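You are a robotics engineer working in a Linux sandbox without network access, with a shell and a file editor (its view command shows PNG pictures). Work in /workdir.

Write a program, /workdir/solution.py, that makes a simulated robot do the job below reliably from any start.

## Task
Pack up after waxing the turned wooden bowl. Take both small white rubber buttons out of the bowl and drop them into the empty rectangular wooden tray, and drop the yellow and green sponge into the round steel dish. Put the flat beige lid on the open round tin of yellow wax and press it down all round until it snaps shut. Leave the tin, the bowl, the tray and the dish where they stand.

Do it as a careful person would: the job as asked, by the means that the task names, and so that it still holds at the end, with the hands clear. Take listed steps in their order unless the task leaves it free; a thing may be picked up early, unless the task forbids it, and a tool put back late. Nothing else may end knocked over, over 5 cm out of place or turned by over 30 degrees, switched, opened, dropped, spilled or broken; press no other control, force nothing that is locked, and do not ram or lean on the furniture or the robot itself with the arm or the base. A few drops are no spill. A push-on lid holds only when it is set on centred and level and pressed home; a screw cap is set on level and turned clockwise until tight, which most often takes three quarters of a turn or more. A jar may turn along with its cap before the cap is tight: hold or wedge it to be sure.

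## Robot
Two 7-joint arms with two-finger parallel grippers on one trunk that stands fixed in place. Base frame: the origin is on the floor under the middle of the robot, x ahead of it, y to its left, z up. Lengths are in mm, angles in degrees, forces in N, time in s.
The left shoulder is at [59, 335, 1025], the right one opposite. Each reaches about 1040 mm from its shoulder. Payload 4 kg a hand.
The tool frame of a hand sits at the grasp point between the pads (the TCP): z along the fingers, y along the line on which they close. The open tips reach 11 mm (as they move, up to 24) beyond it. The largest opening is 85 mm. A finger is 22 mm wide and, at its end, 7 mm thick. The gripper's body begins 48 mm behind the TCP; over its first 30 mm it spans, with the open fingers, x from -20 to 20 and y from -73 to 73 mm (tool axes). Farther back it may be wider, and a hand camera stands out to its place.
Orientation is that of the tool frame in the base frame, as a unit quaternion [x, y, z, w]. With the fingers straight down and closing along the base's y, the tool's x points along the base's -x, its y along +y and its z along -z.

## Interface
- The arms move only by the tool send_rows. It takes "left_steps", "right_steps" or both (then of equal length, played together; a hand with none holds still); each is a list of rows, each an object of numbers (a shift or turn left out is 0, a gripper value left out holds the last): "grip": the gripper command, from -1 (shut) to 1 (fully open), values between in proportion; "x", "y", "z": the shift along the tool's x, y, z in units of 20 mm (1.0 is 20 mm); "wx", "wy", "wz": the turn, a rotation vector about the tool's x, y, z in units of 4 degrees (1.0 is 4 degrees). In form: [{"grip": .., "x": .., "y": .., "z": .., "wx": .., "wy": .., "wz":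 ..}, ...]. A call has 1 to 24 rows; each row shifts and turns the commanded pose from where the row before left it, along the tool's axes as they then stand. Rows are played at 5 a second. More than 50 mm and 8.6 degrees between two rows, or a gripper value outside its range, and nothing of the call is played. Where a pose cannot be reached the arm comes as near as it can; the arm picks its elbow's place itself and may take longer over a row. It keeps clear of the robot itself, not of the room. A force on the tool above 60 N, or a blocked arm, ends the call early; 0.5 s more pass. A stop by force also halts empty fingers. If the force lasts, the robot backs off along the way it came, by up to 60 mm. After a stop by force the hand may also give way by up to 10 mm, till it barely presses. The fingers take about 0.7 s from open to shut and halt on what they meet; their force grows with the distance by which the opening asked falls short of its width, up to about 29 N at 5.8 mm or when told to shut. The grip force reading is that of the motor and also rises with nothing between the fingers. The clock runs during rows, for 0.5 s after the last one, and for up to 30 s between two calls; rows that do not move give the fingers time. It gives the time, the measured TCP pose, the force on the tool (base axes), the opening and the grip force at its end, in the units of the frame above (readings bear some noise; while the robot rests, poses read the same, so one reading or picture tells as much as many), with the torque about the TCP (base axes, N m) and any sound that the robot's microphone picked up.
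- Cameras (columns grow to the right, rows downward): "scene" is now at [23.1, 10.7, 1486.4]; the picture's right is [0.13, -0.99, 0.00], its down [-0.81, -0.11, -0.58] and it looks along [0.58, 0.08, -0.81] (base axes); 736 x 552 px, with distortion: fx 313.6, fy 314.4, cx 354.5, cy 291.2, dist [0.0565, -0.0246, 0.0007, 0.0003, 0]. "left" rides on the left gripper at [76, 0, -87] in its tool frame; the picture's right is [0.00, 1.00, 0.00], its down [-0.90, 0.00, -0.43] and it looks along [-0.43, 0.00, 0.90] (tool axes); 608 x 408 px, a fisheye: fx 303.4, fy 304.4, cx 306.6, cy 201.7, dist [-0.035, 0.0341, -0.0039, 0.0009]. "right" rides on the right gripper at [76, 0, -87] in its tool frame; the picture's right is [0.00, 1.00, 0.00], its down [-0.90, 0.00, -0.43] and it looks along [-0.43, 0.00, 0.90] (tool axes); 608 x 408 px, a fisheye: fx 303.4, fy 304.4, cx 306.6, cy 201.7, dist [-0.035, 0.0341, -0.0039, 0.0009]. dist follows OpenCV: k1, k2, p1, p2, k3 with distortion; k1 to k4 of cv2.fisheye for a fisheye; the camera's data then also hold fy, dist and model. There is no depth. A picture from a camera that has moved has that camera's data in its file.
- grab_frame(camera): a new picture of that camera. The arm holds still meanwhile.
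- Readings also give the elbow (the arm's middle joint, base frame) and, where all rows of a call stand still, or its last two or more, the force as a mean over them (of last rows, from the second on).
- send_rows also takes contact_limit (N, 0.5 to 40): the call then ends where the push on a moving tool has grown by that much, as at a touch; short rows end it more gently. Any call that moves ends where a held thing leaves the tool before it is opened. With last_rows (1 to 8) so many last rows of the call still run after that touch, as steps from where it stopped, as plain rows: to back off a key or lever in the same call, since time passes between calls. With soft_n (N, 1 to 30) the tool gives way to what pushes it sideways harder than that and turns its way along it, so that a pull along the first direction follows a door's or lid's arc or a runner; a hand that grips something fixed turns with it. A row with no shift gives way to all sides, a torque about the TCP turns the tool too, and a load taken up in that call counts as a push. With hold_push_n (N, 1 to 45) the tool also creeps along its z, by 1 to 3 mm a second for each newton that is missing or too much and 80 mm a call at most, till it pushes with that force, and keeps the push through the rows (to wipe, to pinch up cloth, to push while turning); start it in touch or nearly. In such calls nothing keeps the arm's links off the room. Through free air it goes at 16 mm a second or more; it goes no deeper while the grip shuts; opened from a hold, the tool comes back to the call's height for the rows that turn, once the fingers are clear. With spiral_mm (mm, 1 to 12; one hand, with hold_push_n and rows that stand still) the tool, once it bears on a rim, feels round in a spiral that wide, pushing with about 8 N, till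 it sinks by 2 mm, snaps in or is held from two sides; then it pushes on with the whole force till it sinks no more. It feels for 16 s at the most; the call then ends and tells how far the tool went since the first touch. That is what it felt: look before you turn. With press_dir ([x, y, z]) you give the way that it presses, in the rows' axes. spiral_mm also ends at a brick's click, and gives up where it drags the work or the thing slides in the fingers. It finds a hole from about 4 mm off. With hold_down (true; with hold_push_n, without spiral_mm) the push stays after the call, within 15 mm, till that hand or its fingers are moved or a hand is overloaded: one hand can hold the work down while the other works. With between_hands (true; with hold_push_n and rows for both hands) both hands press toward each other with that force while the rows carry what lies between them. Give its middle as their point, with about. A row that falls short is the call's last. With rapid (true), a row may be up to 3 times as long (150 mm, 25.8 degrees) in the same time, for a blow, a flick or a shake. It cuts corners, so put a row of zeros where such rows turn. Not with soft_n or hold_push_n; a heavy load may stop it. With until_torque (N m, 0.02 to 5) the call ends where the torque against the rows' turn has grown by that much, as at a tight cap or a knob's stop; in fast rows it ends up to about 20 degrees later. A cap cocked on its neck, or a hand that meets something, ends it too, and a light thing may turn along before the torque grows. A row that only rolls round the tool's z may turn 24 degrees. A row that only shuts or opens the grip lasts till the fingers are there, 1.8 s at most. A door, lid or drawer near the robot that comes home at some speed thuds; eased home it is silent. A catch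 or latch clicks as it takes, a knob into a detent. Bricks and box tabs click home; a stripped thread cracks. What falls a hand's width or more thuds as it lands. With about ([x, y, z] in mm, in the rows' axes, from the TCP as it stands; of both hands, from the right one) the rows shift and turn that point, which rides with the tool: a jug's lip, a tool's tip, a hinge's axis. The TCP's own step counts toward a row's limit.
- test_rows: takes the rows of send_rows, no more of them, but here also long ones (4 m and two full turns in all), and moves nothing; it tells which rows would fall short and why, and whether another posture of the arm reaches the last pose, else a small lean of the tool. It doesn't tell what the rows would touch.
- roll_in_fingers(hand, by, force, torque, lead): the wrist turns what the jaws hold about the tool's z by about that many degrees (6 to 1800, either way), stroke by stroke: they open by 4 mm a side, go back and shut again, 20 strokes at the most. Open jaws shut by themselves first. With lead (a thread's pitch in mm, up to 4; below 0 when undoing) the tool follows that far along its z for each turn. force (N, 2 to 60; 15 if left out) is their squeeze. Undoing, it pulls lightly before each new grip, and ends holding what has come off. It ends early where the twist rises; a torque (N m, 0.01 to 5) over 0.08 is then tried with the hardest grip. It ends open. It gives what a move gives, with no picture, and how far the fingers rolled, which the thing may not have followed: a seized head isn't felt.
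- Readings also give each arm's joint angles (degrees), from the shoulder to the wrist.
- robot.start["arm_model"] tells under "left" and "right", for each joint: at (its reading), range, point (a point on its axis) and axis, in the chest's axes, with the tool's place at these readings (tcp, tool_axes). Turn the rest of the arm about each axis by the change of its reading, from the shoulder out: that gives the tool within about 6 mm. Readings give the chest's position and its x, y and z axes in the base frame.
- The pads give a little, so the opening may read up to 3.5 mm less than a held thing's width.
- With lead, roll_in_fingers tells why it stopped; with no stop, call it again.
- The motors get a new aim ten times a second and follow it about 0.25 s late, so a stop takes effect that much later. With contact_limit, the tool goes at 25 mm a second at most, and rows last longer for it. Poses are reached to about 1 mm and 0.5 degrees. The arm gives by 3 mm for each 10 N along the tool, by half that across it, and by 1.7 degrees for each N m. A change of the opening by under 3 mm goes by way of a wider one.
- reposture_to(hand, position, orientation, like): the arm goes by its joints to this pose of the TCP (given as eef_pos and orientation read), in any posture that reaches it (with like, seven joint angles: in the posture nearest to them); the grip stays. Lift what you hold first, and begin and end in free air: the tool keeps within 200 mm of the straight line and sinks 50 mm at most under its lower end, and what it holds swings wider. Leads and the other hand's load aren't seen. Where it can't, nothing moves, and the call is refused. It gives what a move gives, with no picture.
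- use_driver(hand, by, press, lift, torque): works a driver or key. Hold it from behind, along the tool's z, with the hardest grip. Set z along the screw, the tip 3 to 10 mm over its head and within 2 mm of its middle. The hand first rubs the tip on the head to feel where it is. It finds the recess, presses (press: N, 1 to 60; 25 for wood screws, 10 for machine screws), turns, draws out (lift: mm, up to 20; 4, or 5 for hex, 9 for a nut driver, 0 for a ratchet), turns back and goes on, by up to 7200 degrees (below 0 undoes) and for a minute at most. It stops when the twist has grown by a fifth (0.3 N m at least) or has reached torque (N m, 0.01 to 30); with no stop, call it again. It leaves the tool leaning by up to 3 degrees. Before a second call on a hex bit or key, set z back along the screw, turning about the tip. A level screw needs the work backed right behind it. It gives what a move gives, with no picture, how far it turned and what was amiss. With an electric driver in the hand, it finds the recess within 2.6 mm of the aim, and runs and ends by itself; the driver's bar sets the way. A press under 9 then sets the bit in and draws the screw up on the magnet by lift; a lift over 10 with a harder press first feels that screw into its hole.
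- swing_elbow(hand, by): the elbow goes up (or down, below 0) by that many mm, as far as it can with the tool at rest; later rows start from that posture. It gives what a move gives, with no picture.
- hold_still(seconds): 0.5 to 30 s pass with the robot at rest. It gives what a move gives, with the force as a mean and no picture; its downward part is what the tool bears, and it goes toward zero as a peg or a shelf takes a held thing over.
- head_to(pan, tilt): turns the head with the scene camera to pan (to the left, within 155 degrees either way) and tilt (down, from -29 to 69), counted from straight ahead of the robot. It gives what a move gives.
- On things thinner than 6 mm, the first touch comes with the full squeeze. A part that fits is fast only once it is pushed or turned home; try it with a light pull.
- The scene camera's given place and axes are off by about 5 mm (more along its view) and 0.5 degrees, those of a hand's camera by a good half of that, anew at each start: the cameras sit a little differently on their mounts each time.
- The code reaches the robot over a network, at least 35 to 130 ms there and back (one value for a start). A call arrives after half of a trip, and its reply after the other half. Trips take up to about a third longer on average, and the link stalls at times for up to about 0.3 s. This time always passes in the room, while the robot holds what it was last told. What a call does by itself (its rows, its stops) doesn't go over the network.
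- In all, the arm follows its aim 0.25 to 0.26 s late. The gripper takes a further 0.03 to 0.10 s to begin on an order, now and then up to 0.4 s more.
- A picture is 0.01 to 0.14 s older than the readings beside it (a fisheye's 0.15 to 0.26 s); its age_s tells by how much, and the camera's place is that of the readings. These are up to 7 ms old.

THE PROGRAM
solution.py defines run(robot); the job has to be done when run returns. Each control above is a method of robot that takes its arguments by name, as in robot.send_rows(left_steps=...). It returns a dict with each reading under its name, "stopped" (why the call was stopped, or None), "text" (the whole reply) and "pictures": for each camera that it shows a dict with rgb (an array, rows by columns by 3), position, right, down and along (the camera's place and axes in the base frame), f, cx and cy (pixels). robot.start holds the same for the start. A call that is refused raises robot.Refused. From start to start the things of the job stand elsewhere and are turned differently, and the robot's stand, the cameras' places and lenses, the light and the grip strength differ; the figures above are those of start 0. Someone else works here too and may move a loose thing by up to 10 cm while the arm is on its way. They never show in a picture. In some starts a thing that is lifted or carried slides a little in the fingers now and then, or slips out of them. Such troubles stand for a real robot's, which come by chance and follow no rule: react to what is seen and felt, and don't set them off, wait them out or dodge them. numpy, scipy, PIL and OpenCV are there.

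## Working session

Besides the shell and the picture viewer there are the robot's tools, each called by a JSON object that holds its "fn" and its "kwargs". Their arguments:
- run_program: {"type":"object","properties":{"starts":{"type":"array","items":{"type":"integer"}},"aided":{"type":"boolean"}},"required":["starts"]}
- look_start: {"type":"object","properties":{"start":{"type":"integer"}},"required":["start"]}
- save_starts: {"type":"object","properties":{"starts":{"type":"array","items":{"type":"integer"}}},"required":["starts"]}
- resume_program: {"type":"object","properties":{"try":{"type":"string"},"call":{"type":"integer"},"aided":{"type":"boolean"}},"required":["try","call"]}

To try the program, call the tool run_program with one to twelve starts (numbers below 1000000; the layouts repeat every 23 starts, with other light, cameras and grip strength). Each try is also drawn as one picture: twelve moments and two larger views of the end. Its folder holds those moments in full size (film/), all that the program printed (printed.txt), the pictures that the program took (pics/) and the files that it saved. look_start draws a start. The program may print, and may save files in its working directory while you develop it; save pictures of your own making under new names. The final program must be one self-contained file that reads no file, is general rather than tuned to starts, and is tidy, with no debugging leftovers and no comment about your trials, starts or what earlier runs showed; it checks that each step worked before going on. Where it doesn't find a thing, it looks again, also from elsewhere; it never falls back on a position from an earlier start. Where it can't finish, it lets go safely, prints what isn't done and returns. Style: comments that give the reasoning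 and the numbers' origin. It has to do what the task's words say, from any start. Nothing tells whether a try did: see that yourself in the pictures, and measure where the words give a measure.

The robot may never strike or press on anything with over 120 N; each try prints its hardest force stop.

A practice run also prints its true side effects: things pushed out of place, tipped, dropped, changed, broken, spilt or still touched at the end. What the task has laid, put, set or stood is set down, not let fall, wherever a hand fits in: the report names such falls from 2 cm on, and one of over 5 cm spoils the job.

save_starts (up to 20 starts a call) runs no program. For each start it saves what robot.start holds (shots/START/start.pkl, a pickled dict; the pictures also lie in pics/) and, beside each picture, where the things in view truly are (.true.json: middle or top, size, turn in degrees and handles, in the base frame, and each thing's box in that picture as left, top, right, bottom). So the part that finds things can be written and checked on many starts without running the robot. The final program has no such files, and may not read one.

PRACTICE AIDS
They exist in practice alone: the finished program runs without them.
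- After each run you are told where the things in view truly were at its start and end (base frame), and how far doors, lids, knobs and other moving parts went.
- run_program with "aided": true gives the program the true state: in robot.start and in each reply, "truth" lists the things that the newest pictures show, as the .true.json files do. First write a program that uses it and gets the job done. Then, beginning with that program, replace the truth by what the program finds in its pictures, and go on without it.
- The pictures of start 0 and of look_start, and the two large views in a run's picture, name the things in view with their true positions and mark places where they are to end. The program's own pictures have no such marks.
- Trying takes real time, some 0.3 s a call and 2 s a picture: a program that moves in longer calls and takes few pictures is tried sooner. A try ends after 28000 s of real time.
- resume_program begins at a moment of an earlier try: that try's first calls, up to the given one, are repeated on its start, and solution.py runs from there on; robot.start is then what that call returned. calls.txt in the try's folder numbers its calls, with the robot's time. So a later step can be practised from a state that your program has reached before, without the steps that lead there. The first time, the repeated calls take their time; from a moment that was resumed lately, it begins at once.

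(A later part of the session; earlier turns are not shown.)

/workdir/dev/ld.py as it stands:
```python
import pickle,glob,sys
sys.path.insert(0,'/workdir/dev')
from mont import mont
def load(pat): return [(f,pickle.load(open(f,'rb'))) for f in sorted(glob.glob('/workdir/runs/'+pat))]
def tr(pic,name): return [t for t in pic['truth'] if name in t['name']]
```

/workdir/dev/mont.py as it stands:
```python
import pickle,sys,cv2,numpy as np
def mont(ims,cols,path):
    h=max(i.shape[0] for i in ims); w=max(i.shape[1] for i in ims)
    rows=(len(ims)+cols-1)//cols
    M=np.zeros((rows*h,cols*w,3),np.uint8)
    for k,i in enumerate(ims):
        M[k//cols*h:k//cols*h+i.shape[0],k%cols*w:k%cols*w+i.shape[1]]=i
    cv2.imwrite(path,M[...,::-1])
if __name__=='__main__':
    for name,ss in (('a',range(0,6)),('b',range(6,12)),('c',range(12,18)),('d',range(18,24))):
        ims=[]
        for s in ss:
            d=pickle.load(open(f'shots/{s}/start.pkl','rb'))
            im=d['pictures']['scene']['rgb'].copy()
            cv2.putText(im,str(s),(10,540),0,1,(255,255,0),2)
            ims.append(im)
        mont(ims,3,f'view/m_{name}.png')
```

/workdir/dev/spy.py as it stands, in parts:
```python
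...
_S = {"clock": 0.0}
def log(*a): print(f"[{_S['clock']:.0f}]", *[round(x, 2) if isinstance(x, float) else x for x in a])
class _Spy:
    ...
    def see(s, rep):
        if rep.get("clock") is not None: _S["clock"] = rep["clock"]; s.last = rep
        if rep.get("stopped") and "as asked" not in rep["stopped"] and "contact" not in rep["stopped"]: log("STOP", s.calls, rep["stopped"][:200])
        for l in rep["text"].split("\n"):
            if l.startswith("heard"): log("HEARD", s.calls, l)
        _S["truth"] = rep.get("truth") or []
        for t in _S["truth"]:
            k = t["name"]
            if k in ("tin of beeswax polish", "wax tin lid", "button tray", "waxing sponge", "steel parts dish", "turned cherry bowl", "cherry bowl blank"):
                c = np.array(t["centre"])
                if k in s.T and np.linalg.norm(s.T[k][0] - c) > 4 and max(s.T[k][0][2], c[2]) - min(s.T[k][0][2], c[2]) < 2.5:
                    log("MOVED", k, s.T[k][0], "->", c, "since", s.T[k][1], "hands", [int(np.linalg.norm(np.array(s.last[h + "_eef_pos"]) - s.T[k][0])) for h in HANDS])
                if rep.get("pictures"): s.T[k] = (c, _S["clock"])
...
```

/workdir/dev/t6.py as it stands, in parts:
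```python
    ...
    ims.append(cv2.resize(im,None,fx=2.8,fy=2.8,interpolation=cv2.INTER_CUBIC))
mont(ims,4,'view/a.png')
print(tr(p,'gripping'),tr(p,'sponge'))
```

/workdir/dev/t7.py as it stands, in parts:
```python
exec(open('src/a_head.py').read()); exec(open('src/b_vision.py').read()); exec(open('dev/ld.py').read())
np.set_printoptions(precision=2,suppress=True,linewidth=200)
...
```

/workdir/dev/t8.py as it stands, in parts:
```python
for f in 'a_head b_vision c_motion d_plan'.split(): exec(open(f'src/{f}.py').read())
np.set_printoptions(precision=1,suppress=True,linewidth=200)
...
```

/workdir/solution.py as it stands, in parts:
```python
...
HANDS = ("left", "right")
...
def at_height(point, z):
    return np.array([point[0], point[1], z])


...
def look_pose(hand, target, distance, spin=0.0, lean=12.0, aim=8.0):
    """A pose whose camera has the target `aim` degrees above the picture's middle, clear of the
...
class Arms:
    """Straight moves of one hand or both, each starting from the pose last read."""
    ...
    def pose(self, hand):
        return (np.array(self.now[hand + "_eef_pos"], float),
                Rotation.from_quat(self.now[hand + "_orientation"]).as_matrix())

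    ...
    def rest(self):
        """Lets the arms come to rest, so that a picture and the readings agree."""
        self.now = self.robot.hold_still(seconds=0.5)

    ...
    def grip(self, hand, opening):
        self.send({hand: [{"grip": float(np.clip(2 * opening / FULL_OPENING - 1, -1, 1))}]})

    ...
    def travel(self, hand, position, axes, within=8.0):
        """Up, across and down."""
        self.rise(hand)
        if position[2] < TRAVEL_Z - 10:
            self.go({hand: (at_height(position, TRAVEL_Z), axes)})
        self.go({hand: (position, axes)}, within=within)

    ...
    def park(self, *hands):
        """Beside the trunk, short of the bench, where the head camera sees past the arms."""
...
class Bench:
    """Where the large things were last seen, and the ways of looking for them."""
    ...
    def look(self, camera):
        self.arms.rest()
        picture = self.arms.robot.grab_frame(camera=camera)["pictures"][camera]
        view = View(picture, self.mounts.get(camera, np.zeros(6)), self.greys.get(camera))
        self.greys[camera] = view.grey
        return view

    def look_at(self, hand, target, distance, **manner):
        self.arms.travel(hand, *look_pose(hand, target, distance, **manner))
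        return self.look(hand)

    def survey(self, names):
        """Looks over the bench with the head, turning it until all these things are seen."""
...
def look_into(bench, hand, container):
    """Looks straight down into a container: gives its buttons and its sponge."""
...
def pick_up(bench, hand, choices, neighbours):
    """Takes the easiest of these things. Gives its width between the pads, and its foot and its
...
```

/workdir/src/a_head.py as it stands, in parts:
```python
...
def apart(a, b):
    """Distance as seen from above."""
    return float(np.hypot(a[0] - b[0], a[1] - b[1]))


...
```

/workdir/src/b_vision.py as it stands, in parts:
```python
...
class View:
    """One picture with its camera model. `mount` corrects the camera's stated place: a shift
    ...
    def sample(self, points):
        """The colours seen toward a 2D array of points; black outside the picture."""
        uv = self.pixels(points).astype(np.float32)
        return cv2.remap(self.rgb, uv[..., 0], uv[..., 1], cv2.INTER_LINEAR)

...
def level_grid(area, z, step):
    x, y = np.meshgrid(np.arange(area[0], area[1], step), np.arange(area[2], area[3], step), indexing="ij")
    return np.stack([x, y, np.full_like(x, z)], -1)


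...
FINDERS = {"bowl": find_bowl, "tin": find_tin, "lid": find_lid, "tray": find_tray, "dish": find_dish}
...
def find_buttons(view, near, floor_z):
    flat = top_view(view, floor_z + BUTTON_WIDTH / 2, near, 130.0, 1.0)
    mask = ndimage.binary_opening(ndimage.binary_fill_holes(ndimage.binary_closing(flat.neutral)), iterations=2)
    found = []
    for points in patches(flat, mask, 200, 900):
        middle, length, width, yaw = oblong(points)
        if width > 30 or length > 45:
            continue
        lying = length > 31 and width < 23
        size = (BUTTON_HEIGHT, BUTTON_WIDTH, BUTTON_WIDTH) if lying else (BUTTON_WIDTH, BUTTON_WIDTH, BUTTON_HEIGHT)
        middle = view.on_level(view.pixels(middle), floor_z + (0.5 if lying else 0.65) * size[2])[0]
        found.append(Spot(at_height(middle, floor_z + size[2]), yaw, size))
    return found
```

{"fn": "run_program", "kwargs": {"starts": [0,1,3], "aided": true}}

```text
start 0: the program crashed; ended at 200 s after 163 calls; force stops 0; side effects: none; picture: runs/011_start0/film.png
truly, at the start (base frame, mm): tin of beeswax polish middle [584.0, -123.0, 927.0], turned -99.0 degrees; rubber gripping button middle [678.0, 180.0, 874.0], turned -90.0 degrees; button tray middle [581.0, 534.0, 863.0], turned 89.0 degrees; rubber gripping button middle [722.0, 180.0, 874.0], turned -90.0 degrees; waxing sponge middle [700.0, 132.0, 870.0]; steel parts dish middle [771.0, -133.0, 873.0], turned -115.0 degrees; turned cherry bowl middle [700.0, 150.0, 882.0], turned -90.0 degrees; drilled plywood strip middle [550.0, -550.0, 858.0], turned -90.0 degrees; cherry bowl blank middle [580.0, -100.0, 882.0], turned -90.0 degrees
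truly, at the end (base frame, mm): tin of beeswax polish middle [584.0, -123.0, 927.0], turned -99.0 degrees; rubber gripping button middle [580.0, 505.0, 906.0], turned 2.0 degrees; button tray middle [581.0, 534.0, 863.0], turned 89.0 degrees; rubber gripping button middle [579.0, 504.0, 872.0], turned -118.0 degrees; waxing sponge middle [700.0, 132.0, 870.0]; steel parts dish middle [771.0, -133.0, 873.0], turned -115.0 degrees; undrilled plywood strip middle [736.0, 628.0, 888.0], turned -85.0 degrees; undrilled plywood strip middle [734.0, 624.0, 873.0], turned -93.0 degrees; undrilled plywood strip middle [732.0, 620.0, 858.0], turned -88.0 degrees; fixings drawer middle [629.0, 640.0, 719.0], slid to 0.0 (shut 0.0, open 330.0); drilled plywood strip middle [550.0, -550.0, 858.0], turned -90.0 degrees; sanding block middle [885.0, 400.0, 865.0], turned -86.0 degrees; turned cherry bowl middle [700.0, 150.0, 882.0], turned -90.0 degrees; drill table middle [944.0, 681.0, 1003.0], slid to 0.0 (shut 0.0, open 32.0)
truly, parts that move: tool drawer slides from 0 (shut) to 330 (open) mm: 0 at the start, 0 to 0 on the way, 0 at the end; press ram slides from 0 (shut) to 29 (open) mm: 0 at the start, 0 to 0 on the way, 0 at the end; fourth plywood jaw slides from 0 (shut) to 18 (open) mm: -0 at the start, -0 to -0 on the way, -0 at the end; third plywood jaw slides from 0 (shut) to 18 (open) mm: 0 at the start, 0 to 0 on the way, 0 at the end; slotted anvil plate turns from 0 (shut) to 270 (open) degrees: 0 at the start, 0 to 0 on the way, 0 at the end; second plywood jaw slides from 0 (shut) to 18 (open) mm: 0 at the start, 0 to 0 on the way, 0 at the end; first plywood jaw slides from 0 (shut) to 18 (open) mm: 0 at the start, 0 to 0 on the way, 0 at the end; fixings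 drawer slides from 0 (shut) to 330 (open) mm: 0 at the start, 0 to 0 on the way, 0 at the end
[42] plan 4.71 [722.  180.3 888.9] (46.86700565745623, array([0., 0., 0.])) 37.0 Spot(at=array([722. , 180.3, 891. ]), yaw=45.0, size=(19.0, 19.0, 34.0))
[58] at [0.3 2.  1.8] [-0.5 -0.2  0. ]
[59] gripped 18.7 [-0.2 -0.7  1.1]
[61] lifted 18.7 [-0.4  0.5 -1.3]
[71] set True [-0.8  0.3 -2.6] (18.00750489472789, array([0., 0., 0.])) 18.7 stopped in row 10 (left hand): the force on the tool changed by as much as was asked; the commanded pose now lies on the row's line, as far along as the tool got
[82] there []
[93] plan 5.25 [678.7 178.9 889.8] (-74.02988741009511, array([-1.4,  4.8,  0. ])) 37.0 Spot(at=array([678.3, 180.2, 891. ]), yaw=90.0, size=(19.0, 19.0, 34.0))
[105] at [-0.8 -0.4 -0.2] [-0.2  0.7  1. ]
[106] gripped 18.5 [ 0.2 -0.1  0.6]
[108] lifted 18.5 [-0.5  0.7 -0.7]
[119] set True [ 0.8  1.1 33.3] (17.942935704473726, array([-4.8, -1.5,  0. ])) 18.5 stopped in row 2 (left hand): the force on the tool changed by as much as was asked; the commanded pose now lies on the row's line, as far along as the tool got
[128] there []
[147] there []
[165] there []
[182] there []
[200] there []
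Traceback (most recent call last):
  File "solution.py", line 824, in run
    def run(robot): _run(_Spy(robot))
                    ~~~~^^^^^^^^^^^^^
  File "solution.py", line 784, in run
    put_away(bench, "left", "button", 2, "tray")
    ~~~~~~~~^^^^^^^^^^^^^^^^^^^^^^^^^^^^^^^^^^^^
  File "solution.py", line 775, in put_away
    raise Trouble(f"not every {kind} is in the {container}")
<run_path>.Trouble: not every button is in the tray

start 1: the program ran to its end; ended at 206 s after 144 calls; force stops 0; side effects: none; picture: runs/011_start1/film.png
truly, at the start (base frame, mm): tin of beeswax polish middle [663.0, -154.0, 927.0], turned -178.0 degrees; rubber gripping button middle [778.0, 130.0, 874.0], turned -90.0 degrees; button tray middle [601.0, 391.0, 863.0], turned -70.0 degrees; rubber gripping button middle [822.0, 130.0, 874.0], turned -90.0 degrees; waxing sponge middle [800.0, 82.0, 870.0]; steel parts dish middle [880.0, -170.0, 873.0], turned -90.0 degrees
truly, at the end (base frame, mm): tin of beeswax polish middle [663.0, -154.0, 927.0], turned -178.0 degrees; rubber gripping button middle [638.0, 363.0, 864.0], turned 115.0 degrees; button tray middle [601.0, 391.0, 863.0], turned -70.0 degrees; rubber gripping button middle [562.0, 396.0, 864.0], turned 6.0 degrees; waxing sponge middle [881.0, -169.0, 867.0]; steel parts dish middle [880.0, -170.0, 873.0], turned -90.0 degrees; drilled plywood strip middle [650.0, -600.0, 858.0], turned -90.0 degrees
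truly, parts that move: tool drawer slides from 0 (shut) to 330 (open) mm: 0 at the start, 0 to 0 on the way, 0 at the end; third plywood jaw slides from 0 (shut) to 18 (open) mm: 0 at the start, 0 to 0 on the way, 0 at the end; fourth plywood jaw slides from 0 (shut) to 18 (open) mm: -0 at the start, -0 to -0 on the way, -0 at the end; second plywood jaw slides from 0 (shut) to 18 (open) mm: 0 at the start, 0 to 0 on the way, 0 at the end; first plywood jaw slides from 0 (shut) to 18 (open) mm: 0 at the start, 0 to 0 on the way, 0 at the end; fixings drawer slides from 0 (shut) to 330 (open) mm: 0 at the start, 0 to 0 on the way, 0 at the end; press ram slides from 0 (shut) to 29 (open) mm: 0 at the start, 0 to 0 on the way, 0 at the end; finishing drawer slides from 0 (shut) to 330 (open) mm: 0 at the start, 0 to 0 on the way, 0 at the end
[44] plan 4.11 [775.5 136.5 891.3] (-65.88075324483128, array([ 10.2, -22.8,   0. ])) 37.0 Spot(at=array([778.2, 130.4, 891. ]), yaw=135.0, size=(19.0, 19.0, 34.0))
[56] at [0.6 1.8 0.4] [-0.1  1.  -0.5]
[57] gripped 19.4 [ 0.2 -0.3  0.3]
[59] lifted 19.4 [-0.2  0.2 -0.3]
[69] set True [-1.1 -0.7  0.2] (3.0142362432742775, array([25. ,  1.3,  0. ])) 19.4 stopped in row 9 (left hand): the force on the tool changed by as much as was asked; the commanded pose now lies on the row's line, as far along as the tool got
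[80] there [Spot(at=array([613.6, 363.6, 889. ]), yaw=135.0, size=(19.0, 19.0, 34.0))]
[90] plan 2.53 [818.5 132.8 898. ] (-86.40142641070958, array([16.7, -8.7,  0. ])) 37.0 Spot(at=array([823.1, 130.4, 891. ]), yaw=45.0, size=(19.0, 19.0, 34.0))
[102] at [-0.  -0.7  0.5] [0.2 0.2 0.6]
[104] gripped 18.5 [1.4 0.  2.2]
[106] lifted 18.5 [-0.1 -0.2 -1. ]
[117] set True [ 1.6  1.2 33.3] (1.6053203956887698, array([ 9.3, 16.3,  0. ])) 18.5 stopped in row 2 (left hand): the force on the tool changed by as much as was asked; the commanded pose now lies on the row's line, as far along as the tool got
[128] there [Spot(at=array([562., 396., 874.]), yaw=90.0, size=(34.0, 19.0, 19.0)), Spot(at=array([639.2, 366.5, 889. ]), yaw=32.0053825378418, size=(19.0, 19.0, 34.0))]
[164] plan 3.83 [793.2  81.6 891.6] (-0.6607852103271342, array([35. , -0.4,  0. ])) 72.0 Spot(at=array([800. ,  81.5, 883. ]), yaw=90.0, size=(54.0, 40.0, 26.0))
[173] at [-0.4  0.5 -0.4] [ 0.2  0.3 -0.4]
[178] gripped 4.9 [ 0.2 -0.7  7.1]
[181] lifted 4.9 [-0.4  0.6  0.1]
[191] set True [ 1.9 -1.   6.5] (11.36360531969086, array([34.3,  6.9,  0. ])) 4.9 stopped in row 9 (right hand): the force on the tool changed by as much as was asked; the commanded pose now lies on the row's line, as far along as the tool got
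[200] there [Spot(at=array([ 881.3, -170.6,  880. ]), yaw=105.94539546966553, size=(54.0, 40.0, 26.0))]

start 3: the program ran to its end; ended at 200 s after 144 calls; force stops 0; side effects: none; picture: runs/011_start3/film.png
truly, at the start (base frame, mm): tin of beeswax polish middle [609.0, -129.0, 927.0], turned -88.0 degrees; rubber gripping button middle [728.0, 130.0, 874.0], turned -90.0 degrees; button tray middle [627.0, 396.0, 863.0], turned 160.0 degrees; rubber gripping button middle [772.0, 130.0, 874.0], turned -90.0 degrees; waxing sponge middle [750.0, 82.0, 870.0]; steel parts dish middle [830.0, -170.0, 873.0], turned -90.0 degrees; cherry bowl blank middle [630.0, -150.0, 882.0], turned -90.0 degrees; wax tin lid middle [580.0, -340.0, 855.0], turned -90.0 degrees; turned cherry bowl middle [750.0, 100.0, 882.0], turned -90.0 degrees
truly, at the end (base frame, mm): tin of beeswax polish middle [609.0, -129.0, 927.0], turned -88.0 degrees; rubber gripping button middle [637.0, 392.0, 864.0], turned 49.0 degrees; button tray middle [627.0, 396.0, 863.0], turned 160.0 degrees; rubber gripping button middle [601.0, 403.0, 865.0], turned 108.0 degrees; waxing sponge middle [829.0, -168.0, 867.0]; steel parts dish middle [830.0, -170.0, 873.0], turned -90.0 degrees; drilled plywood strip middle [600.0, -600.0, 858.0], turned -90.0 degrees
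truly, parts that move: tool drawer slides from 0 (shut) to 330 (open) mm: 0 at the start, 0 to 0 on the way, 0 at the end; third plywood jaw slides from 0 (shut) to 18 (open) mm: 0 at the start, 0 to 0 on the way, 0 at the end; fourth plywood jaw slides from 0 (shut) to 18 (open) mm: -0 at the start, -0 to -0 on the way, -0 at the end; second plywood jaw slides from 0 (shut) to 18 (open) mm: 0 at the start, 0 to 0 on the way, 0 at the end; first plywood jaw slides from 0 (shut) to 18 (open) mm: 0 at the start, 0 to 0 on the way, 0 at the end; fixings drawer slides from 0 (shut) to 330 (open) mm: 0 at the start, 0 to 0 on the way, 0 at the end; drill table slides from 0 (shut) to 32 (open) mm: 0 at the start, 0 to 0 on the way, 0 at the end; drill spindle turns from 0 (shut) to 360 (open) degrees: 0 at the start, 0 to 0 on the way, 0 at the end
[43] plan 4.6 [727.4 130.9 893.8] (-87.0876536220786, array([ 0.3, -5. ,  0. ])) 37.0 Spot(at=array([727.5, 129.5, 891. ]), yaw=90.0, size=(19.0, 19.0, 34.0))
[57] at [-0.2  0.  -0.2] [ 0.4 -0.1 -0.6]
[58] gripped 19.2 [-0.6  0.4  0.9]
[62] lifted 19.2 [-0.6 -0.5 -1.5]
[72] set True [ 1.3  0.3 -0.1] (4.872624736225057, array([5. , 0.4, 0. ])) 19.2 stopped in row 10 (left hand): the force on the tool changed by as much as was asked; the commanded pose now lies on the row's line, as far along as the tool got
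[82] there [Spot(at=array([653.9, 385.6, 889. ]), yaw=45.0, size=(19.0, 19.0, 34.0))]
[90] plan 4.24 [768.7 130.5 891.8] (-86.46488680282779, array([ 8.3, -4.5,  0. ])) 37.0 Spot(at=array([771. , 129.3, 891. ]), yaw=63.43495178222656, size=(19.0, 19.0, 34.0))
[102] at [0.8 1.6 0.2] [0.3 0.4 0. ]
[103] gripped 19.0 [-0.6 -0.6 -0.1]
[105] lifted 19.0 [ 0.3  0.  -0.6]
[115] set True [ 0.9 -0.2 33.8] (4.522769709791492, array([4.3, 8.4, 0. ])) 19.3 stopped in row 2 (left hand): the force on the tool changed by as much as was asked; the commanded pose now lies on the row's line, as far along as the tool got
[124] there [Spot(at=array([598.7, 402.3, 874. ]), yaw=158.19859313964844, size=(34.0, 19.0, 19.0)), Spot(at=array([636.3, 390.9, 874. ]), yaw=161.56504821777344, size=(34.0, 19.0, 19.0))]
[161] plan 4.55 [745.5  82.9 887.7] (1.151664062754282, array([25. ,  0.5,  0. ])) 72.0 Spot(at=array([750.5,  83. , 883. ]), yaw=90.0, size=(54.0, 40.0, 26.0))
[169] at [ 0.6  0.  -1.3] [0.6 0.1 0.2]
[174] gripped 5.2 [-0.5 -0.2 10.4]
[177] lifted 5.2 [ 0.4  0.6 -1.8]
[185] set True [-0.   0.5  7.3] (12.07953098661499, array([24.4,  5.2,  0. ])) 5.2 stopped in row 8 (right hand): the force on the tool changed by as much as was asked; the commanded pose now lies on the row's line, as far along as the tool got
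[194] there [Spot(at=array([ 829.5, -168.1,  880. ]), yaw=102.09475708007812, size=(54.0, 40.0, 26.0))]
```

```bash
cd /workdir && ls runs/011_start0/*.pkl | tr '\n' ' ' && cat > dev/t9.py <<'EOF'
for f in 'a_head b_vision'.split(): exec(open(f'src/{f}.py').read())
exec(open('dev/ld.py').read())
ims=[]
for f,p in load(sys.argv[1]):
    t=tr(p,sys.argv[2])
    if not t or p['cam']=='scene': continue
    c=np.array(t[0]['centre'],float); v=View(p)
    if apart(v.eye,c)>120: continue
    g=level_grid((c[0]-100,c[0]+100,c[1]-100,c[1]+100),c[2],0.6)
    im=v.sample(g)[::-1,::-1].astype(np.uint8).copy(); cv2.putText(im,f[14:-4],(3,12),0,0.45,(255,255,0),1); ims.append(im)
mont(ims[:20],5,'view/a.png')
EOF
python3 dev/t9.py '011*/snap*' 'button tray'
```

```text
runs/011_start0/snap_005_scene.pkl runs/011_start0/snap_008_left.pkl runs/011_start0/snap_011_left.pkl runs/011_start0/snap_015_left.pkl runs/011_start0/snap_019_left.pkl runs/011_start0/snap_022_left.pkl runs/011_start0/snap_026_left.pkl runs/011_start0/snap_030_left.pkl runs/011_start0/snap_042_left.pkl runs/011_start0/snap_051_left.pkl runs/011_start0/snap_055_left.pkl runs/011_start0/snap_060_left.pkl runs/011_start0/snap_064_left.pkl runs/011_start0/snap_076_left.pkl runs/011_start0/snap_087_left.pkl runs/011_start0/snap_091_left.pkl runs/011_start0/snap_096_left.pkl runs/011_start0/snap_100_left.pkl runs/011_start0/snap_105_left.pkl runs/011_start0/snap_109_left.pkl runs/011_start0/snap_114_left.pkl runs/011_start0/snap_118_left.pkl runs/011_start0/snap_123_left.pkl runs/011_start0/snap_127_left.pkl runs/011_start0/snap_132_left.pkl runs/011_start0/snap_136_left.pkl runs/011_start0/snap_141_left.pkl runs/011_start0/snap_145_left.pkl runs/011_start0/snap_150_left.pkl runs/011_start0/snap_154_left.pkl runs/011_start0/snap_159_left.pkl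 runs/011_start0/snap_163_left.pkl 
```

View /workdir/view/a.png

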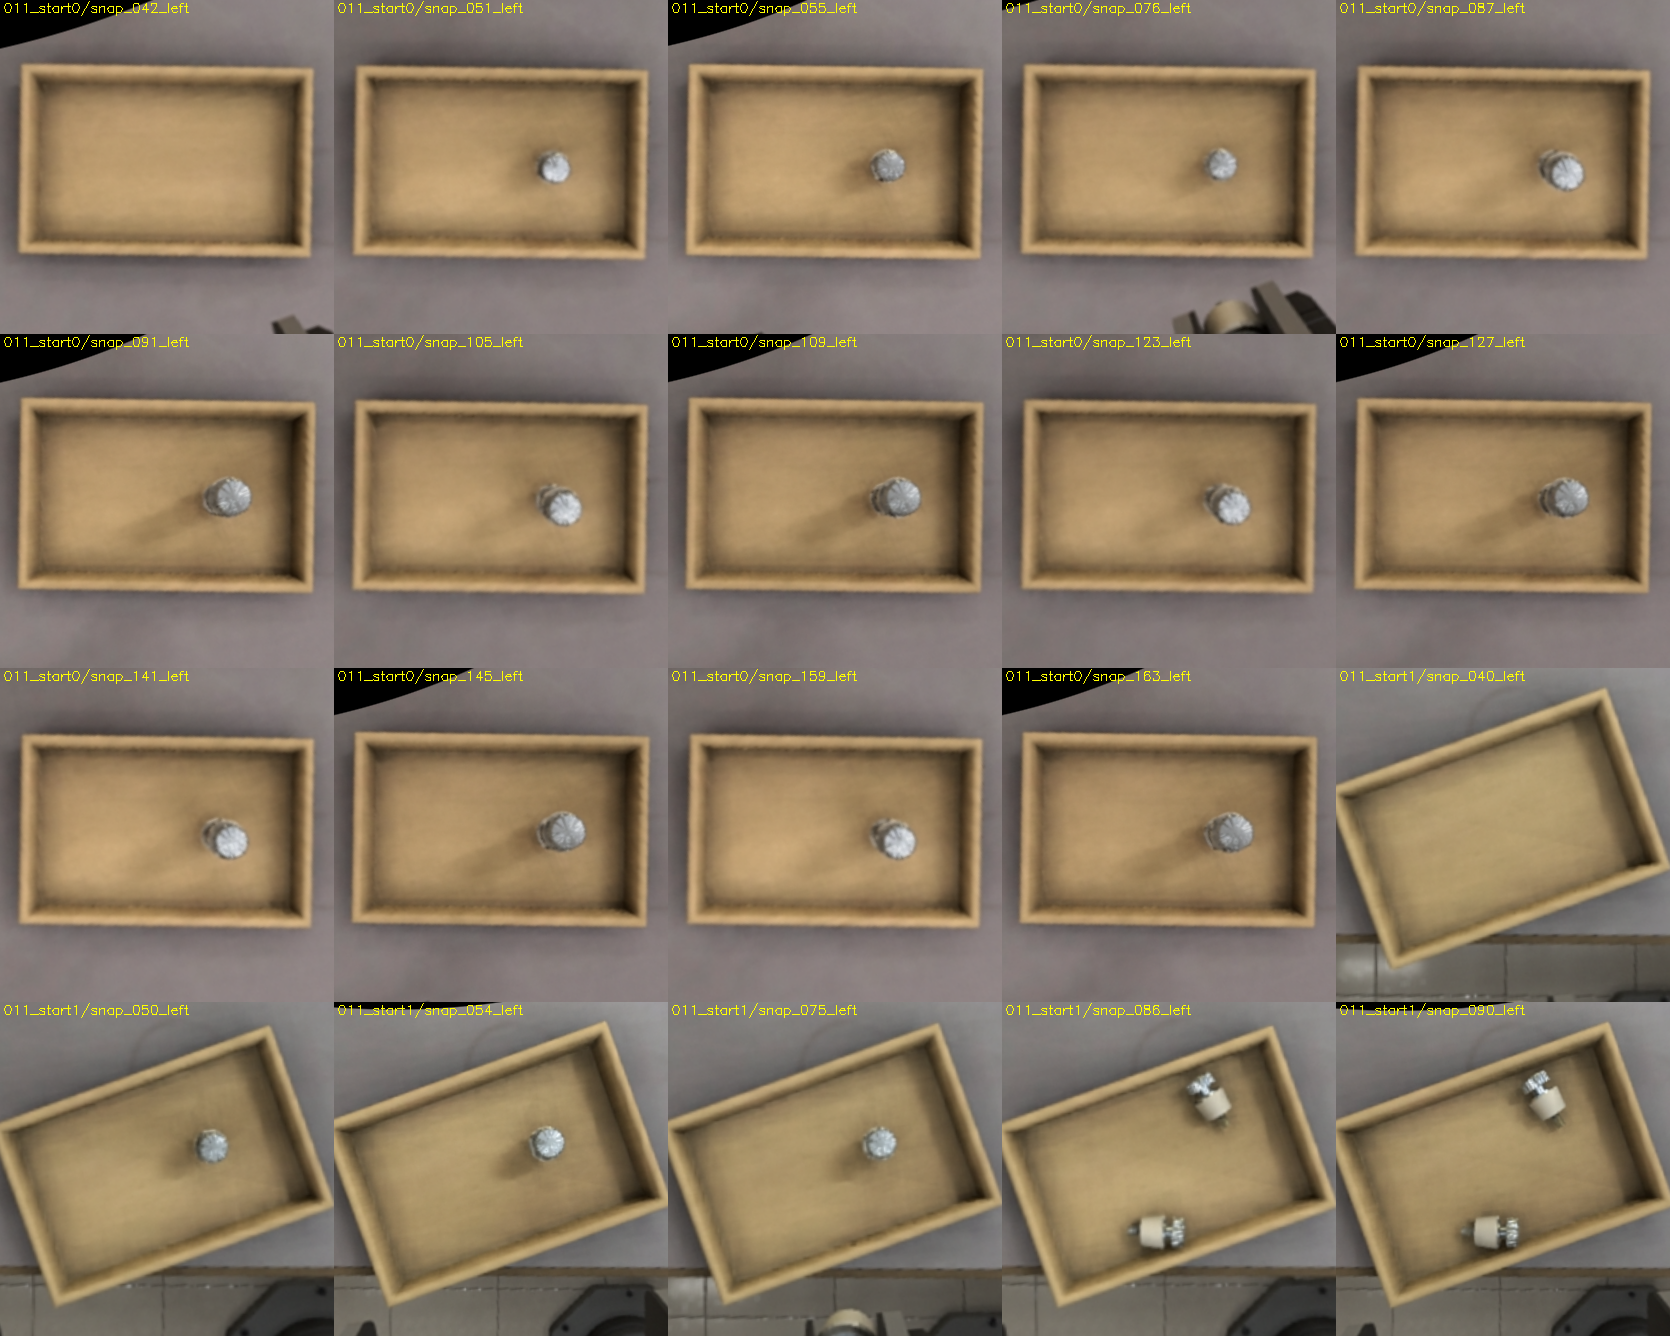

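```bash
cd /workdir && cat > dev/e7.py <<'EOF'


def run(robot):
    arms = Arms(robot); bench = Bench(arms)
    rng = np.random.default_rng(int(robot.start["left_eef_pos"][0] * 10))
    arms.park(*HANDS); bench.survey(FINDERS)
    bowl = bench.things["bowl"].at
    def drop(hand, p, opening):
        pos, axes = arms.pose(hand)
        arms.travel(hand, at_height(p, 965), look_pose(hand, p, 190)[1]); arms.grip(hand, 85); arms.rest(); arms.rest(); arms.rest()
        log("dropped at", p)
    for p in (bowl + [-70, 150, 0], bowl + [-30, 10, 0]):
        seen = look_into(bench, "left", "bowl")
        held = pick_up(bench, "left", seen["button"], seen["button"] + seen["sponge"])
        drop("left", p, held[0])
        for d, a in ((330, 8.), (190, None)):
            bench.look_at("left", at_height(p, 865), d, aim=a)
            T = [t for t in _S["truth"] if "gripping" in t["name"]]
            log([(t["centre"], t["tilt"], t["yaw"]) for t in T])
            if T: p = np.array(min(T, key=lambda t: apart(t["centre"], p))["centre"])
        bench.look_at("left", at_height(p, 865), 200, aim=8, lean=40)
    arms.park("left")
    seen = look_into(bench, "right", "bowl")
    held = pick_up(bench, "right", seen["sponge"], seen["sponge"])
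    p = bowl + [20, -150, 0]
    drop("right", p, 0)
    bench.look_at("right", at_height(p, 865), 300); bench.look_at("right", at_height(p, 865), 190, aim=None)
    arms.park("right"); bench.look("scene")
EOF
python3 - <<'EOF'
s=open('/workdir/src/b_vision.py').read()
s=s.replace("ndimage.binary_opening(ndimage.binary_fill_holes(ndimage.binary_closing(flat.neutral)), iterations=2)","ndimage.binary_opening(ndimage.binary_closing(flat.neutral, iterations=2), iterations=2)")
open('/workdir/src/b_vision.py','w').write(s)
s=open('/workdir/dev/spy.py').read()
s=s.replace('"as asked" not in rep["stopped"] and "contact" not in rep["stopped"]','"as much as was asked" not in rep["stopped"]')
s=s.replace('''        _S["truth"] = rep.get("truth") or []
        for t in _S["truth"]:''','''        if rep.get("truth"): _S["truth"] = rep["truth"]
        for t in rep.get("truth") or []:''')
open('/workdir/dev/spy.py','w').write(s)
EOF
cat src/[a-f]*.py dev/e7.py dev/spy.py > solution.py
```

```text
(no output)
```

{"fn": "run_program", "kwargs": {"starts": [2,5,6], "aided": true}}

```text
start 2: the program ran to its end; ended at 160 s after 117 calls; force stops 0; side effects: none; picture: runs/012_start2/film.png
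truly, at the start (base frame, mm): tin of beeswax polish middle [645.0, -148.0, 927.0], turned 96.0 degrees; rubber gripping button middle [728.0, 130.0, 874.0], turned -90.0 degrees; button tray middle [641.0, 402.0, 863.0], turned 91.0 degrees; rubber gripping button middle [772.0, 130.0, 874.0], turned -90.0 degrees; waxing sponge middle [750.0, 82.0, 870.0]; steel parts dish middle [802.0, -113.0, 873.0], turned -90.0 degrees; cherry bowl blank middle [630.0, -150.0, 882.0], turned -90.0 degrees; wax tin lid middle [580.0, -340.0, 855.0], turned -90.0 degrees
truly, at the end (base frame, mm): tin of beeswax polish middle [645.0, -148.0, 927.0], turned 96.0 degrees; rubber gripping button middle [639.0, 285.0, 860.0], turned 64.0 degrees; button tray middle [641.0, 402.0, 863.0], turned 91.0 degrees; rubber gripping button middle [708.0, 131.0, 873.0], turned -59.0 degrees; waxing sponge middle [758.0, -19.0, 880.0]; steel parts dish middle [802.0, -113.0, 873.0], turned -90.0 degrees; drilled plywood strip middle [600.0, -600.0, 858.0], turned -90.0 degrees
truly, parts that move: third plywood jaw slides from 0 (shut) to 18 (open) mm: 0 at the start, 0 to 0 on the way, 0 at the end; tool drawer slides from 0 (shut) to 330 (open) mm: 0 at the start, 0 to 0 on the way, 0 at the end; fourth plywood jaw slides from 0 (shut) to 18 (open) mm: -0 at the start, -0 to -0 on the way, -0 at the end; second plywood jaw slides from 0 (shut) to 18 (open) mm: 0 at the start, 0 to 0 on the way, 0 at the end; first plywood jaw slides from 0 (shut) to 18 (open) mm: 0 at the start, 0 to 0 on the way, 0 at the end; fixings drawer slides from 0 (shut) to 330 (open) mm: 0 at the start, 0 to 0 on the way, 0 at the end; chuck pinion turns from 0 (shut) to 3240 (open) degrees: 0 at the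 start, 0 to 0 on the way, 0 at the end
[21] plan 4.75 [731.4 132.4 889.8] (-46.82578848602127, array([ 3.4, -3.6,  0. ])) 37.0 Spot(at=array([732.4, 131.4, 891. ]), yaw=135.0, size=(19.0, 19.0, 34.0))
[34] at [-0.3 -0.1 -0.3] [-0.1 -0.1  0.7]
[36] gripped 18.4 [-0.7  0.1 -0.4]
[37] lifted 18.4 [ 0.3 -0.1 -0.4]
[45] dropped at [686. 256. 913.]
[48] [([639.0, 285.0, 860.0], 98, 64.0), ([772.0, 130.0, 874.0], 0, -90.0)]
[52] [([639.0, 285.0, 860.0], 98, 64.0), ([772.0, 130.0, 874.0], 0, -90.0)]
[66] plan 4.09 [774.4 133.8 892.5] (-86.55627350228954, array([ 8.6, -9.4,  0. ])) 37.0 Spot(at=array([776.7, 131.2, 891. ]), yaw=90.0, size=(19.0, 19.0, 34.0))
[78] at [-1.3  0.2 -1.4] [0.6 0.  0.3]
[79] gripped 18.6 [-0.3  0.3 -0.7]
[81] lifted 18.6 [ 0.8  0.6 -0.3]
[89] dropped at [726. 116. 913.]
[92] MOVED waxing sponge [750.  82. 870.] -> [759.  93. 870.] since 65.8 hands [233, 858]
[92] [([639.0, 285.0, 860.0], 98, 64.0), ([708.0, 131.0, 873.0], 63, -59.0)]
[96] [([639.0, 285.0, 860.0], 98, 64.0), ([708.0, 131.0, 873.0], 63, -59.0)]
[116] plan 4.61 [754.2  89.1 887.7] (21.325273366202012, array([23.3,  9.1,  0. ])) 72.0 Spot(at=array([758.9,  90.9, 883. ]), yaw=108.4349479675293, size=(54.0, 40.0, 26.0))
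[124] at [ 0.1 -0.2  0.1] [-0.1  0.1 -0.1]
[129] gripped 5.4 [ 0.1 -0.3  8.6]
[133] lifted 4.7 [-0.2 -0.5  0.1]
[142] dropped at [776. -44. 913.]

start 5: the program crashed; ended at 136 s after 95 calls; force stops 0; side effects: wax pad is still touched; picture: runs/012_start5/film.png
truly, at the start (base frame, mm): tin of beeswax polish middle [628.0, -96.0, 927.0], turned -147.0 degrees; rubber gripping button middle [728.0, 180.0, 874.0], turned -90.0 degrees; button tray middle [692.0, 447.0, 863.0], turned -1.0 degrees; rubber gripping button middle [772.0, 180.0, 874.0], turned -90.0 degrees; waxing sponge middle [750.0, 132.0, 870.0]; steel parts dish middle [830.0, -120.0, 873.0], turned -90.0 degrees; drilled plywood strip middle [600.0, -550.0, 858.0], turned -90.0 degrees; turned cherry bowl middle [750.0, 150.0, 882.0], turned -90.0 degrees
truly, at the end (base frame, mm): tin of beeswax polish middle [628.0, -96.0, 927.0], turned -147.0 degrees; rubber gripping button middle [572.0, 253.0, 859.0], turned -66.0 degrees; button tray middle [692.0, 447.0, 863.0], turned -1.0 degrees; rubber gripping button middle [757.0, 189.0, 867.0], turned -7.0 degrees; waxing sponge middle [753.0, 127.0, 966.0]; steel parts dish middle [830.0, -120.0, 873.0], turned -90.0 degrees; turned cherry bowl middle [750.0, 150.0, 882.0], turned -90.0 degrees; third plywood jaw middle [959.0, 135.0, 935.0], slid to 0.0 (shut 0.0, open 18.0); cherry bowl blank middle [630.0, -100.0, 882.0], turned -90.0 degrees; tool drawer middle [679.0, 100.0, 719.0], slid to 0.0 (shut 0.0, open 330.0); fourth plywood jaw middle [1010.0, 13.0, 935.0], slid to -0.0 (shut 0.0, open 18.0); scroll chuck middle [1046.0, 100.0, 879.0], turned 23.0 degrees; pronged t-nut middle [1066.0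, 192.0, 950.0], turned -25.0 degrees; pronged t-nut middle [1085.0, 172.0, 950.0], turned -70.0 degrees; second plywood jaw middle [1081.0, 187.0, 935.0], slid to 0.0 (shut 0.0, open 18.0); sanding block middle [935.0, 400.0, 865.0], turned -86.0 degrees
truly, parts that move: third plywood jaw slides from 0 (shut) to 18 (open) mm: 0 at the start, 0 to 0 on the way, 0 at the end; tool drawer slides from 0 (shut) to 330 (open) mm: 0 at the start, 0 to 0 on the way, 0 at the end; fourth plywood jaw slides from 0 (shut) to 18 (open) mm: -0 at the start, -0 to -0 on the way, -0 at the end; second plywood jaw slides from 0 (shut) to 18 (open) mm: 0 at the start, 0 to 0 on the way, 0 at the end; first plywood jaw slides from 0 (shut) to 18 (open) mm: 0 at the start, 0 to 0 on the way, 0 at the end; fixings drawer slides from 0 (shut) to 330 (open) mm: 0 at the start, 0 to 0 on the way, 0 at the end; chuck pinion turns from 0 (shut) to 3240 (open) degrees: 0 at the start, 0 to 0 on the way, 0 at the end
[21] plan 4.68 [726.  175.9 888.9] (-43.416120030371275, array([0., 0., 0.])) 37.0 Spot(at=array([726. , 175.9, 891. ]), yaw=135.0, size=(19.0, 19.0, 34.0))
[35] at [-0.7 -0.2 -0.7] [-0.3 -0.3 -0.1]
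[36] gripped 18.4 [-0.1 -0.5  0.1]
[39] lifted 18.4 [ 0.   0.3 -0.5]
[47] dropped at [668. 292. 913.]
[50] [([572.0, 253.0, 859.0], 83, -66.0), ([772.0, 180.0, 874.0], 0, -90.0)]
[54] [([572.0, 253.0, 859.0], 83, -66.0), ([772.0, 180.0, 874.0], 0, -90.0)]
[71] plan 4.34 [767.6 175.6 891. ] (-92.64790396515585, array([ 8. , -0.4,  0. ])) 37.0 Spot(at=array([769.8, 175.5, 891. ]), yaw=45.0, size=(19.0, 19.0, 34.0))
[82] at [ 0.5 -0.3 -1.4] [ 0.7 -0.6 -0.3]
[83] gripped 19.2 [ 0.2 -1.1  0.2]
[85] lifted 19.2 [ 0.6  0.2 -0.1]
[94] dropped at [708. 152. 913.]
[97] [([572.0, 253.0, 859.0], 83, -66.0), ([757.0, 189.0, 867.0], 98, -7.0)]
[101] [([572.0, 253.0, 859.0], 83, -66.0), ([757.0, 189.0, 867.0], 98, -7.0)]
[122] plan 3.11 [739.6 135.3 892.1] (6.85463456213886, array([35.5, -4.3,  0. ])) 72.0 Spot(at=array([746.5, 134.5, 883. ]), yaw=90.0, size=(54.0, 40.0, 26.0))
[132] at [ 0.4  1.  -0.5] [ 1.   0.  -0.4]
[134] gripped 4.4 [-1.3  0.8  4.5]
[136] lifted 3.8 [-0.4  1.1 -0.6]
Traceback (most recent call last):
  File "solution.py", line 839, in run
    def run(robot): _run(_Spy(robot))
                    ~~~~^^^^^^^^^^^^^
  File "solution.py", line 799, in run
    held = pick_up(bench, "right", seen["sponge"], seen["sponge"])
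  File "solution.py", line 739, in pick_up
    raise Trouble("it slipped out")
<run_path>.Trouble: it slipped out

start 6: the program crashed; ended at 135 s after 95 calls; force stops 0; side effects: wax pad is still touched; picture: runs/012_start6/film.png
truly, at the start (base frame, mm): tin of beeswax polish middle [650.0, -146.0, 927.0], turned -10.0 degrees; rubber gripping button middle [728.0, 130.0, 874.0], turned -90.0 degrees; button tray middle [691.0, 347.0, 863.0], turned 21.0 degrees; rubber gripping button middle [772.0, 130.0, 874.0], turned -90.0 degrees; waxing sponge middle [750.0, 82.0, 870.0]; steel parts dish middle [818.0, -197.0, 873.0], turned 83.0 degrees; cherry bowl blank middle [630.0, -150.0, 882.0], turned -90.0 degrees; wax tin lid middle [580.0, -340.0, 855.0], turned -90.0 degrees
truly, at the end (base frame, mm): tin of beeswax polish middle [650.0, -146.0, 927.0], turned -10.0 degrees; rubber gripping button middle [668.0, 380.0, 865.0], turned 91.0 degrees; button tray middle [691.0, 347.0, 863.0], turned 21.0 degrees; rubber gripping button middle [709.0, 110.0, 868.0], turned -71.0 degrees; waxing sponge middle [753.0, 85.0, 871.0]; steel parts dish middle [818.0, -197.0, 873.0], turned 83.0 degrees; turned cherry bowl middle [750.0, 100.0, 882.0], turned -90.0 degrees; tool drawer middle [679.0, 50.0, 719.0], slid to 0.0 (shut 0.0, open 330.0); third plywood jaw middle [959.0, 85.0, 935.0], slid to 0.0 (shut 0.0, open 18.0); cherry bowl blank middle [630.0, -150.0, 882.0], turned -90.0 degrees; fourth plywood jaw middle [1010.0, -37.0, 935.0], slid to -0.0 (shut 0.0, open 18.0); scroll chuck middle [1046.0, 50.0, 879.0], turned 23.0 degrees; sanding block middle [935.0, 350.0, 865.0], turned -86.0 degrees; pronged t-nut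 middle [1066.0, 142.0, 950.0], turned -25.0 degrees; second plywood jaw middle [1081.0, 137.0, 935.0], slid to 0.0 (shut 0.0, open 18.0); pronged t-nut middle [1085.0, 122.0, 950.0], turned -70.0 degrees
truly, parts that move: third plywood jaw slides from 0 (shut) to 18 (open) mm: 0 at the start, 0 to 0 on the way, 0 at the end; tool drawer slides from 0 (shut) to 330 (open) mm: 0 at the start, 0 to 0 on the way, 0 at the end; fourth plywood jaw slides from 0 (shut) to 18 (open) mm: -0 at the start, -0 to -0 on the way, -0 at the end; second plywood jaw slides from 0 (shut) to 18 (open) mm: 0 at the start, 0 to 0 on the way, 0 at the end; first plywood jaw slides from 0 (shut) to 18 (open) mm: 0 at the start, 0 to 0 on the way, 0 at the end; fixings drawer slides from 0 (shut) to 330 (open) mm: 0 at the start, 0 to 0 on the way, 0 at the end; chuck pinion turns from 0 (shut) to 3240 (open) degrees: 0 at the start, 0 to 0 on the way, 0 at the end
[21] plan 4.55 [725.6 133.  893.8] (-86.96687242255636, array([ 0.3, -5. ,  0. ])) 37.0 Spot(at=array([725.7, 131.6, 891. ]), yaw=90.0, size=(19.0, 19.0, 34.0))
[35] at [ 0.3  1.4 -0.7] [ 0.5  0.4 -0.6]
[36] gripped 19.3 [0.5 0.5 0.1]
[39] lifted 19.3 [-0.2  0.4 -0.1]
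[48] dropped at [670. 254. 913.]
[51] [([668.0, 380.0, 865.0], 96, 91.0), ([772.0, 130.0, 874.0], 0, -90.0)]
[55] [([668.0, 380.0, 865.0], 96, 91.0), ([772.0, 130.0, 874.0], 0, -90.0)]
[70] plan 4.24 [766.4 133.2 891.8] (-86.31485609240022, array([ 8.3, -4.4,  0. ])) 37.0 Spot(at=array([768.7, 132. , 891. ]), yaw=90.0, size=(19.0, 19.0, 34.0))
[82] at [ 1.1 -0.5  0.8] [ 0.3 -0.4  0. ]
[83] gripped 19.2 [ 0.4 -0.2 -0.8]
[86] lifted 19.2 [-0.2  0.2 -0.6]
[95] dropped at [710. 114. 913.]
[99] [([668.0, 380.0, 865.0], 96, 91.0), ([709.0, 110.0, 868.0], 63, -71.0)]
[102] [([668.0, 380.0, 865.0], 96, 91.0), ([709.0, 110.0, 868.0], 63, -71.0)]
[123] plan 4.67 [741.   83.4 887.7] (1.3488959492524124, array([25. ,  0.6,  0. ])) 72.0 Spot(at=array([746. ,  83.5, 883. ]), yaw=90.0, size=(54.0, 40.0, 26.0))
[132] at [-0.8  0.4 -0.7] [ 0.   0.3 -0.2]
[135] gripped 3.8 [-1.9  0.5  8.4]
Traceback (most recent call last):
  File "solution.py", line 839, in run
    def run(robot): _run(_Spy(robot))
                    ~~~~^^^^^^^^^^^^^
  File "solution.py", line 799, in run
    held = pick_up(bench, "right", seen["sponge"], seen["sponge"])
  File "solution.py", line 734, in pick_up
    raise Trouble("the fingers closed on nothing")
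<run_path>.Trouble: the fingers closed on nothing
```

```bash
cd /workdir && cat > dev/t9.py <<'EOF'
for f in 'a_head b_vision'.split(): exec(open(f'src/{f}.py').read())
exec(open('dev/ld.py').read())
ims=[]
for f,p in load(sys.argv[1]):
  for t in tr(p,sys.argv[2]):
    if p['cam']=='scene' or t.get('tilt',90)<20: continue
    c=np.array(t['centre'],float); v=View(p)
    if apart(v.eye,c)>150: continue
    g=level_grid((c[0]-45,c[0]+45,c[1]-45,c[1]+45),c[2],0.4)
    im=v.sample(g)[::-1,::-1].astype(np.uint8).copy(); cv2.putText(im,f[14:-4],(3,12),0,0.42,(255,255,0),1); ims.append(im)
mont(ims[:40],8,'view/a.png')
EOF
python3 dev/t9.py '012*/snap*' 'gripping'
```

```text
(no output)
```

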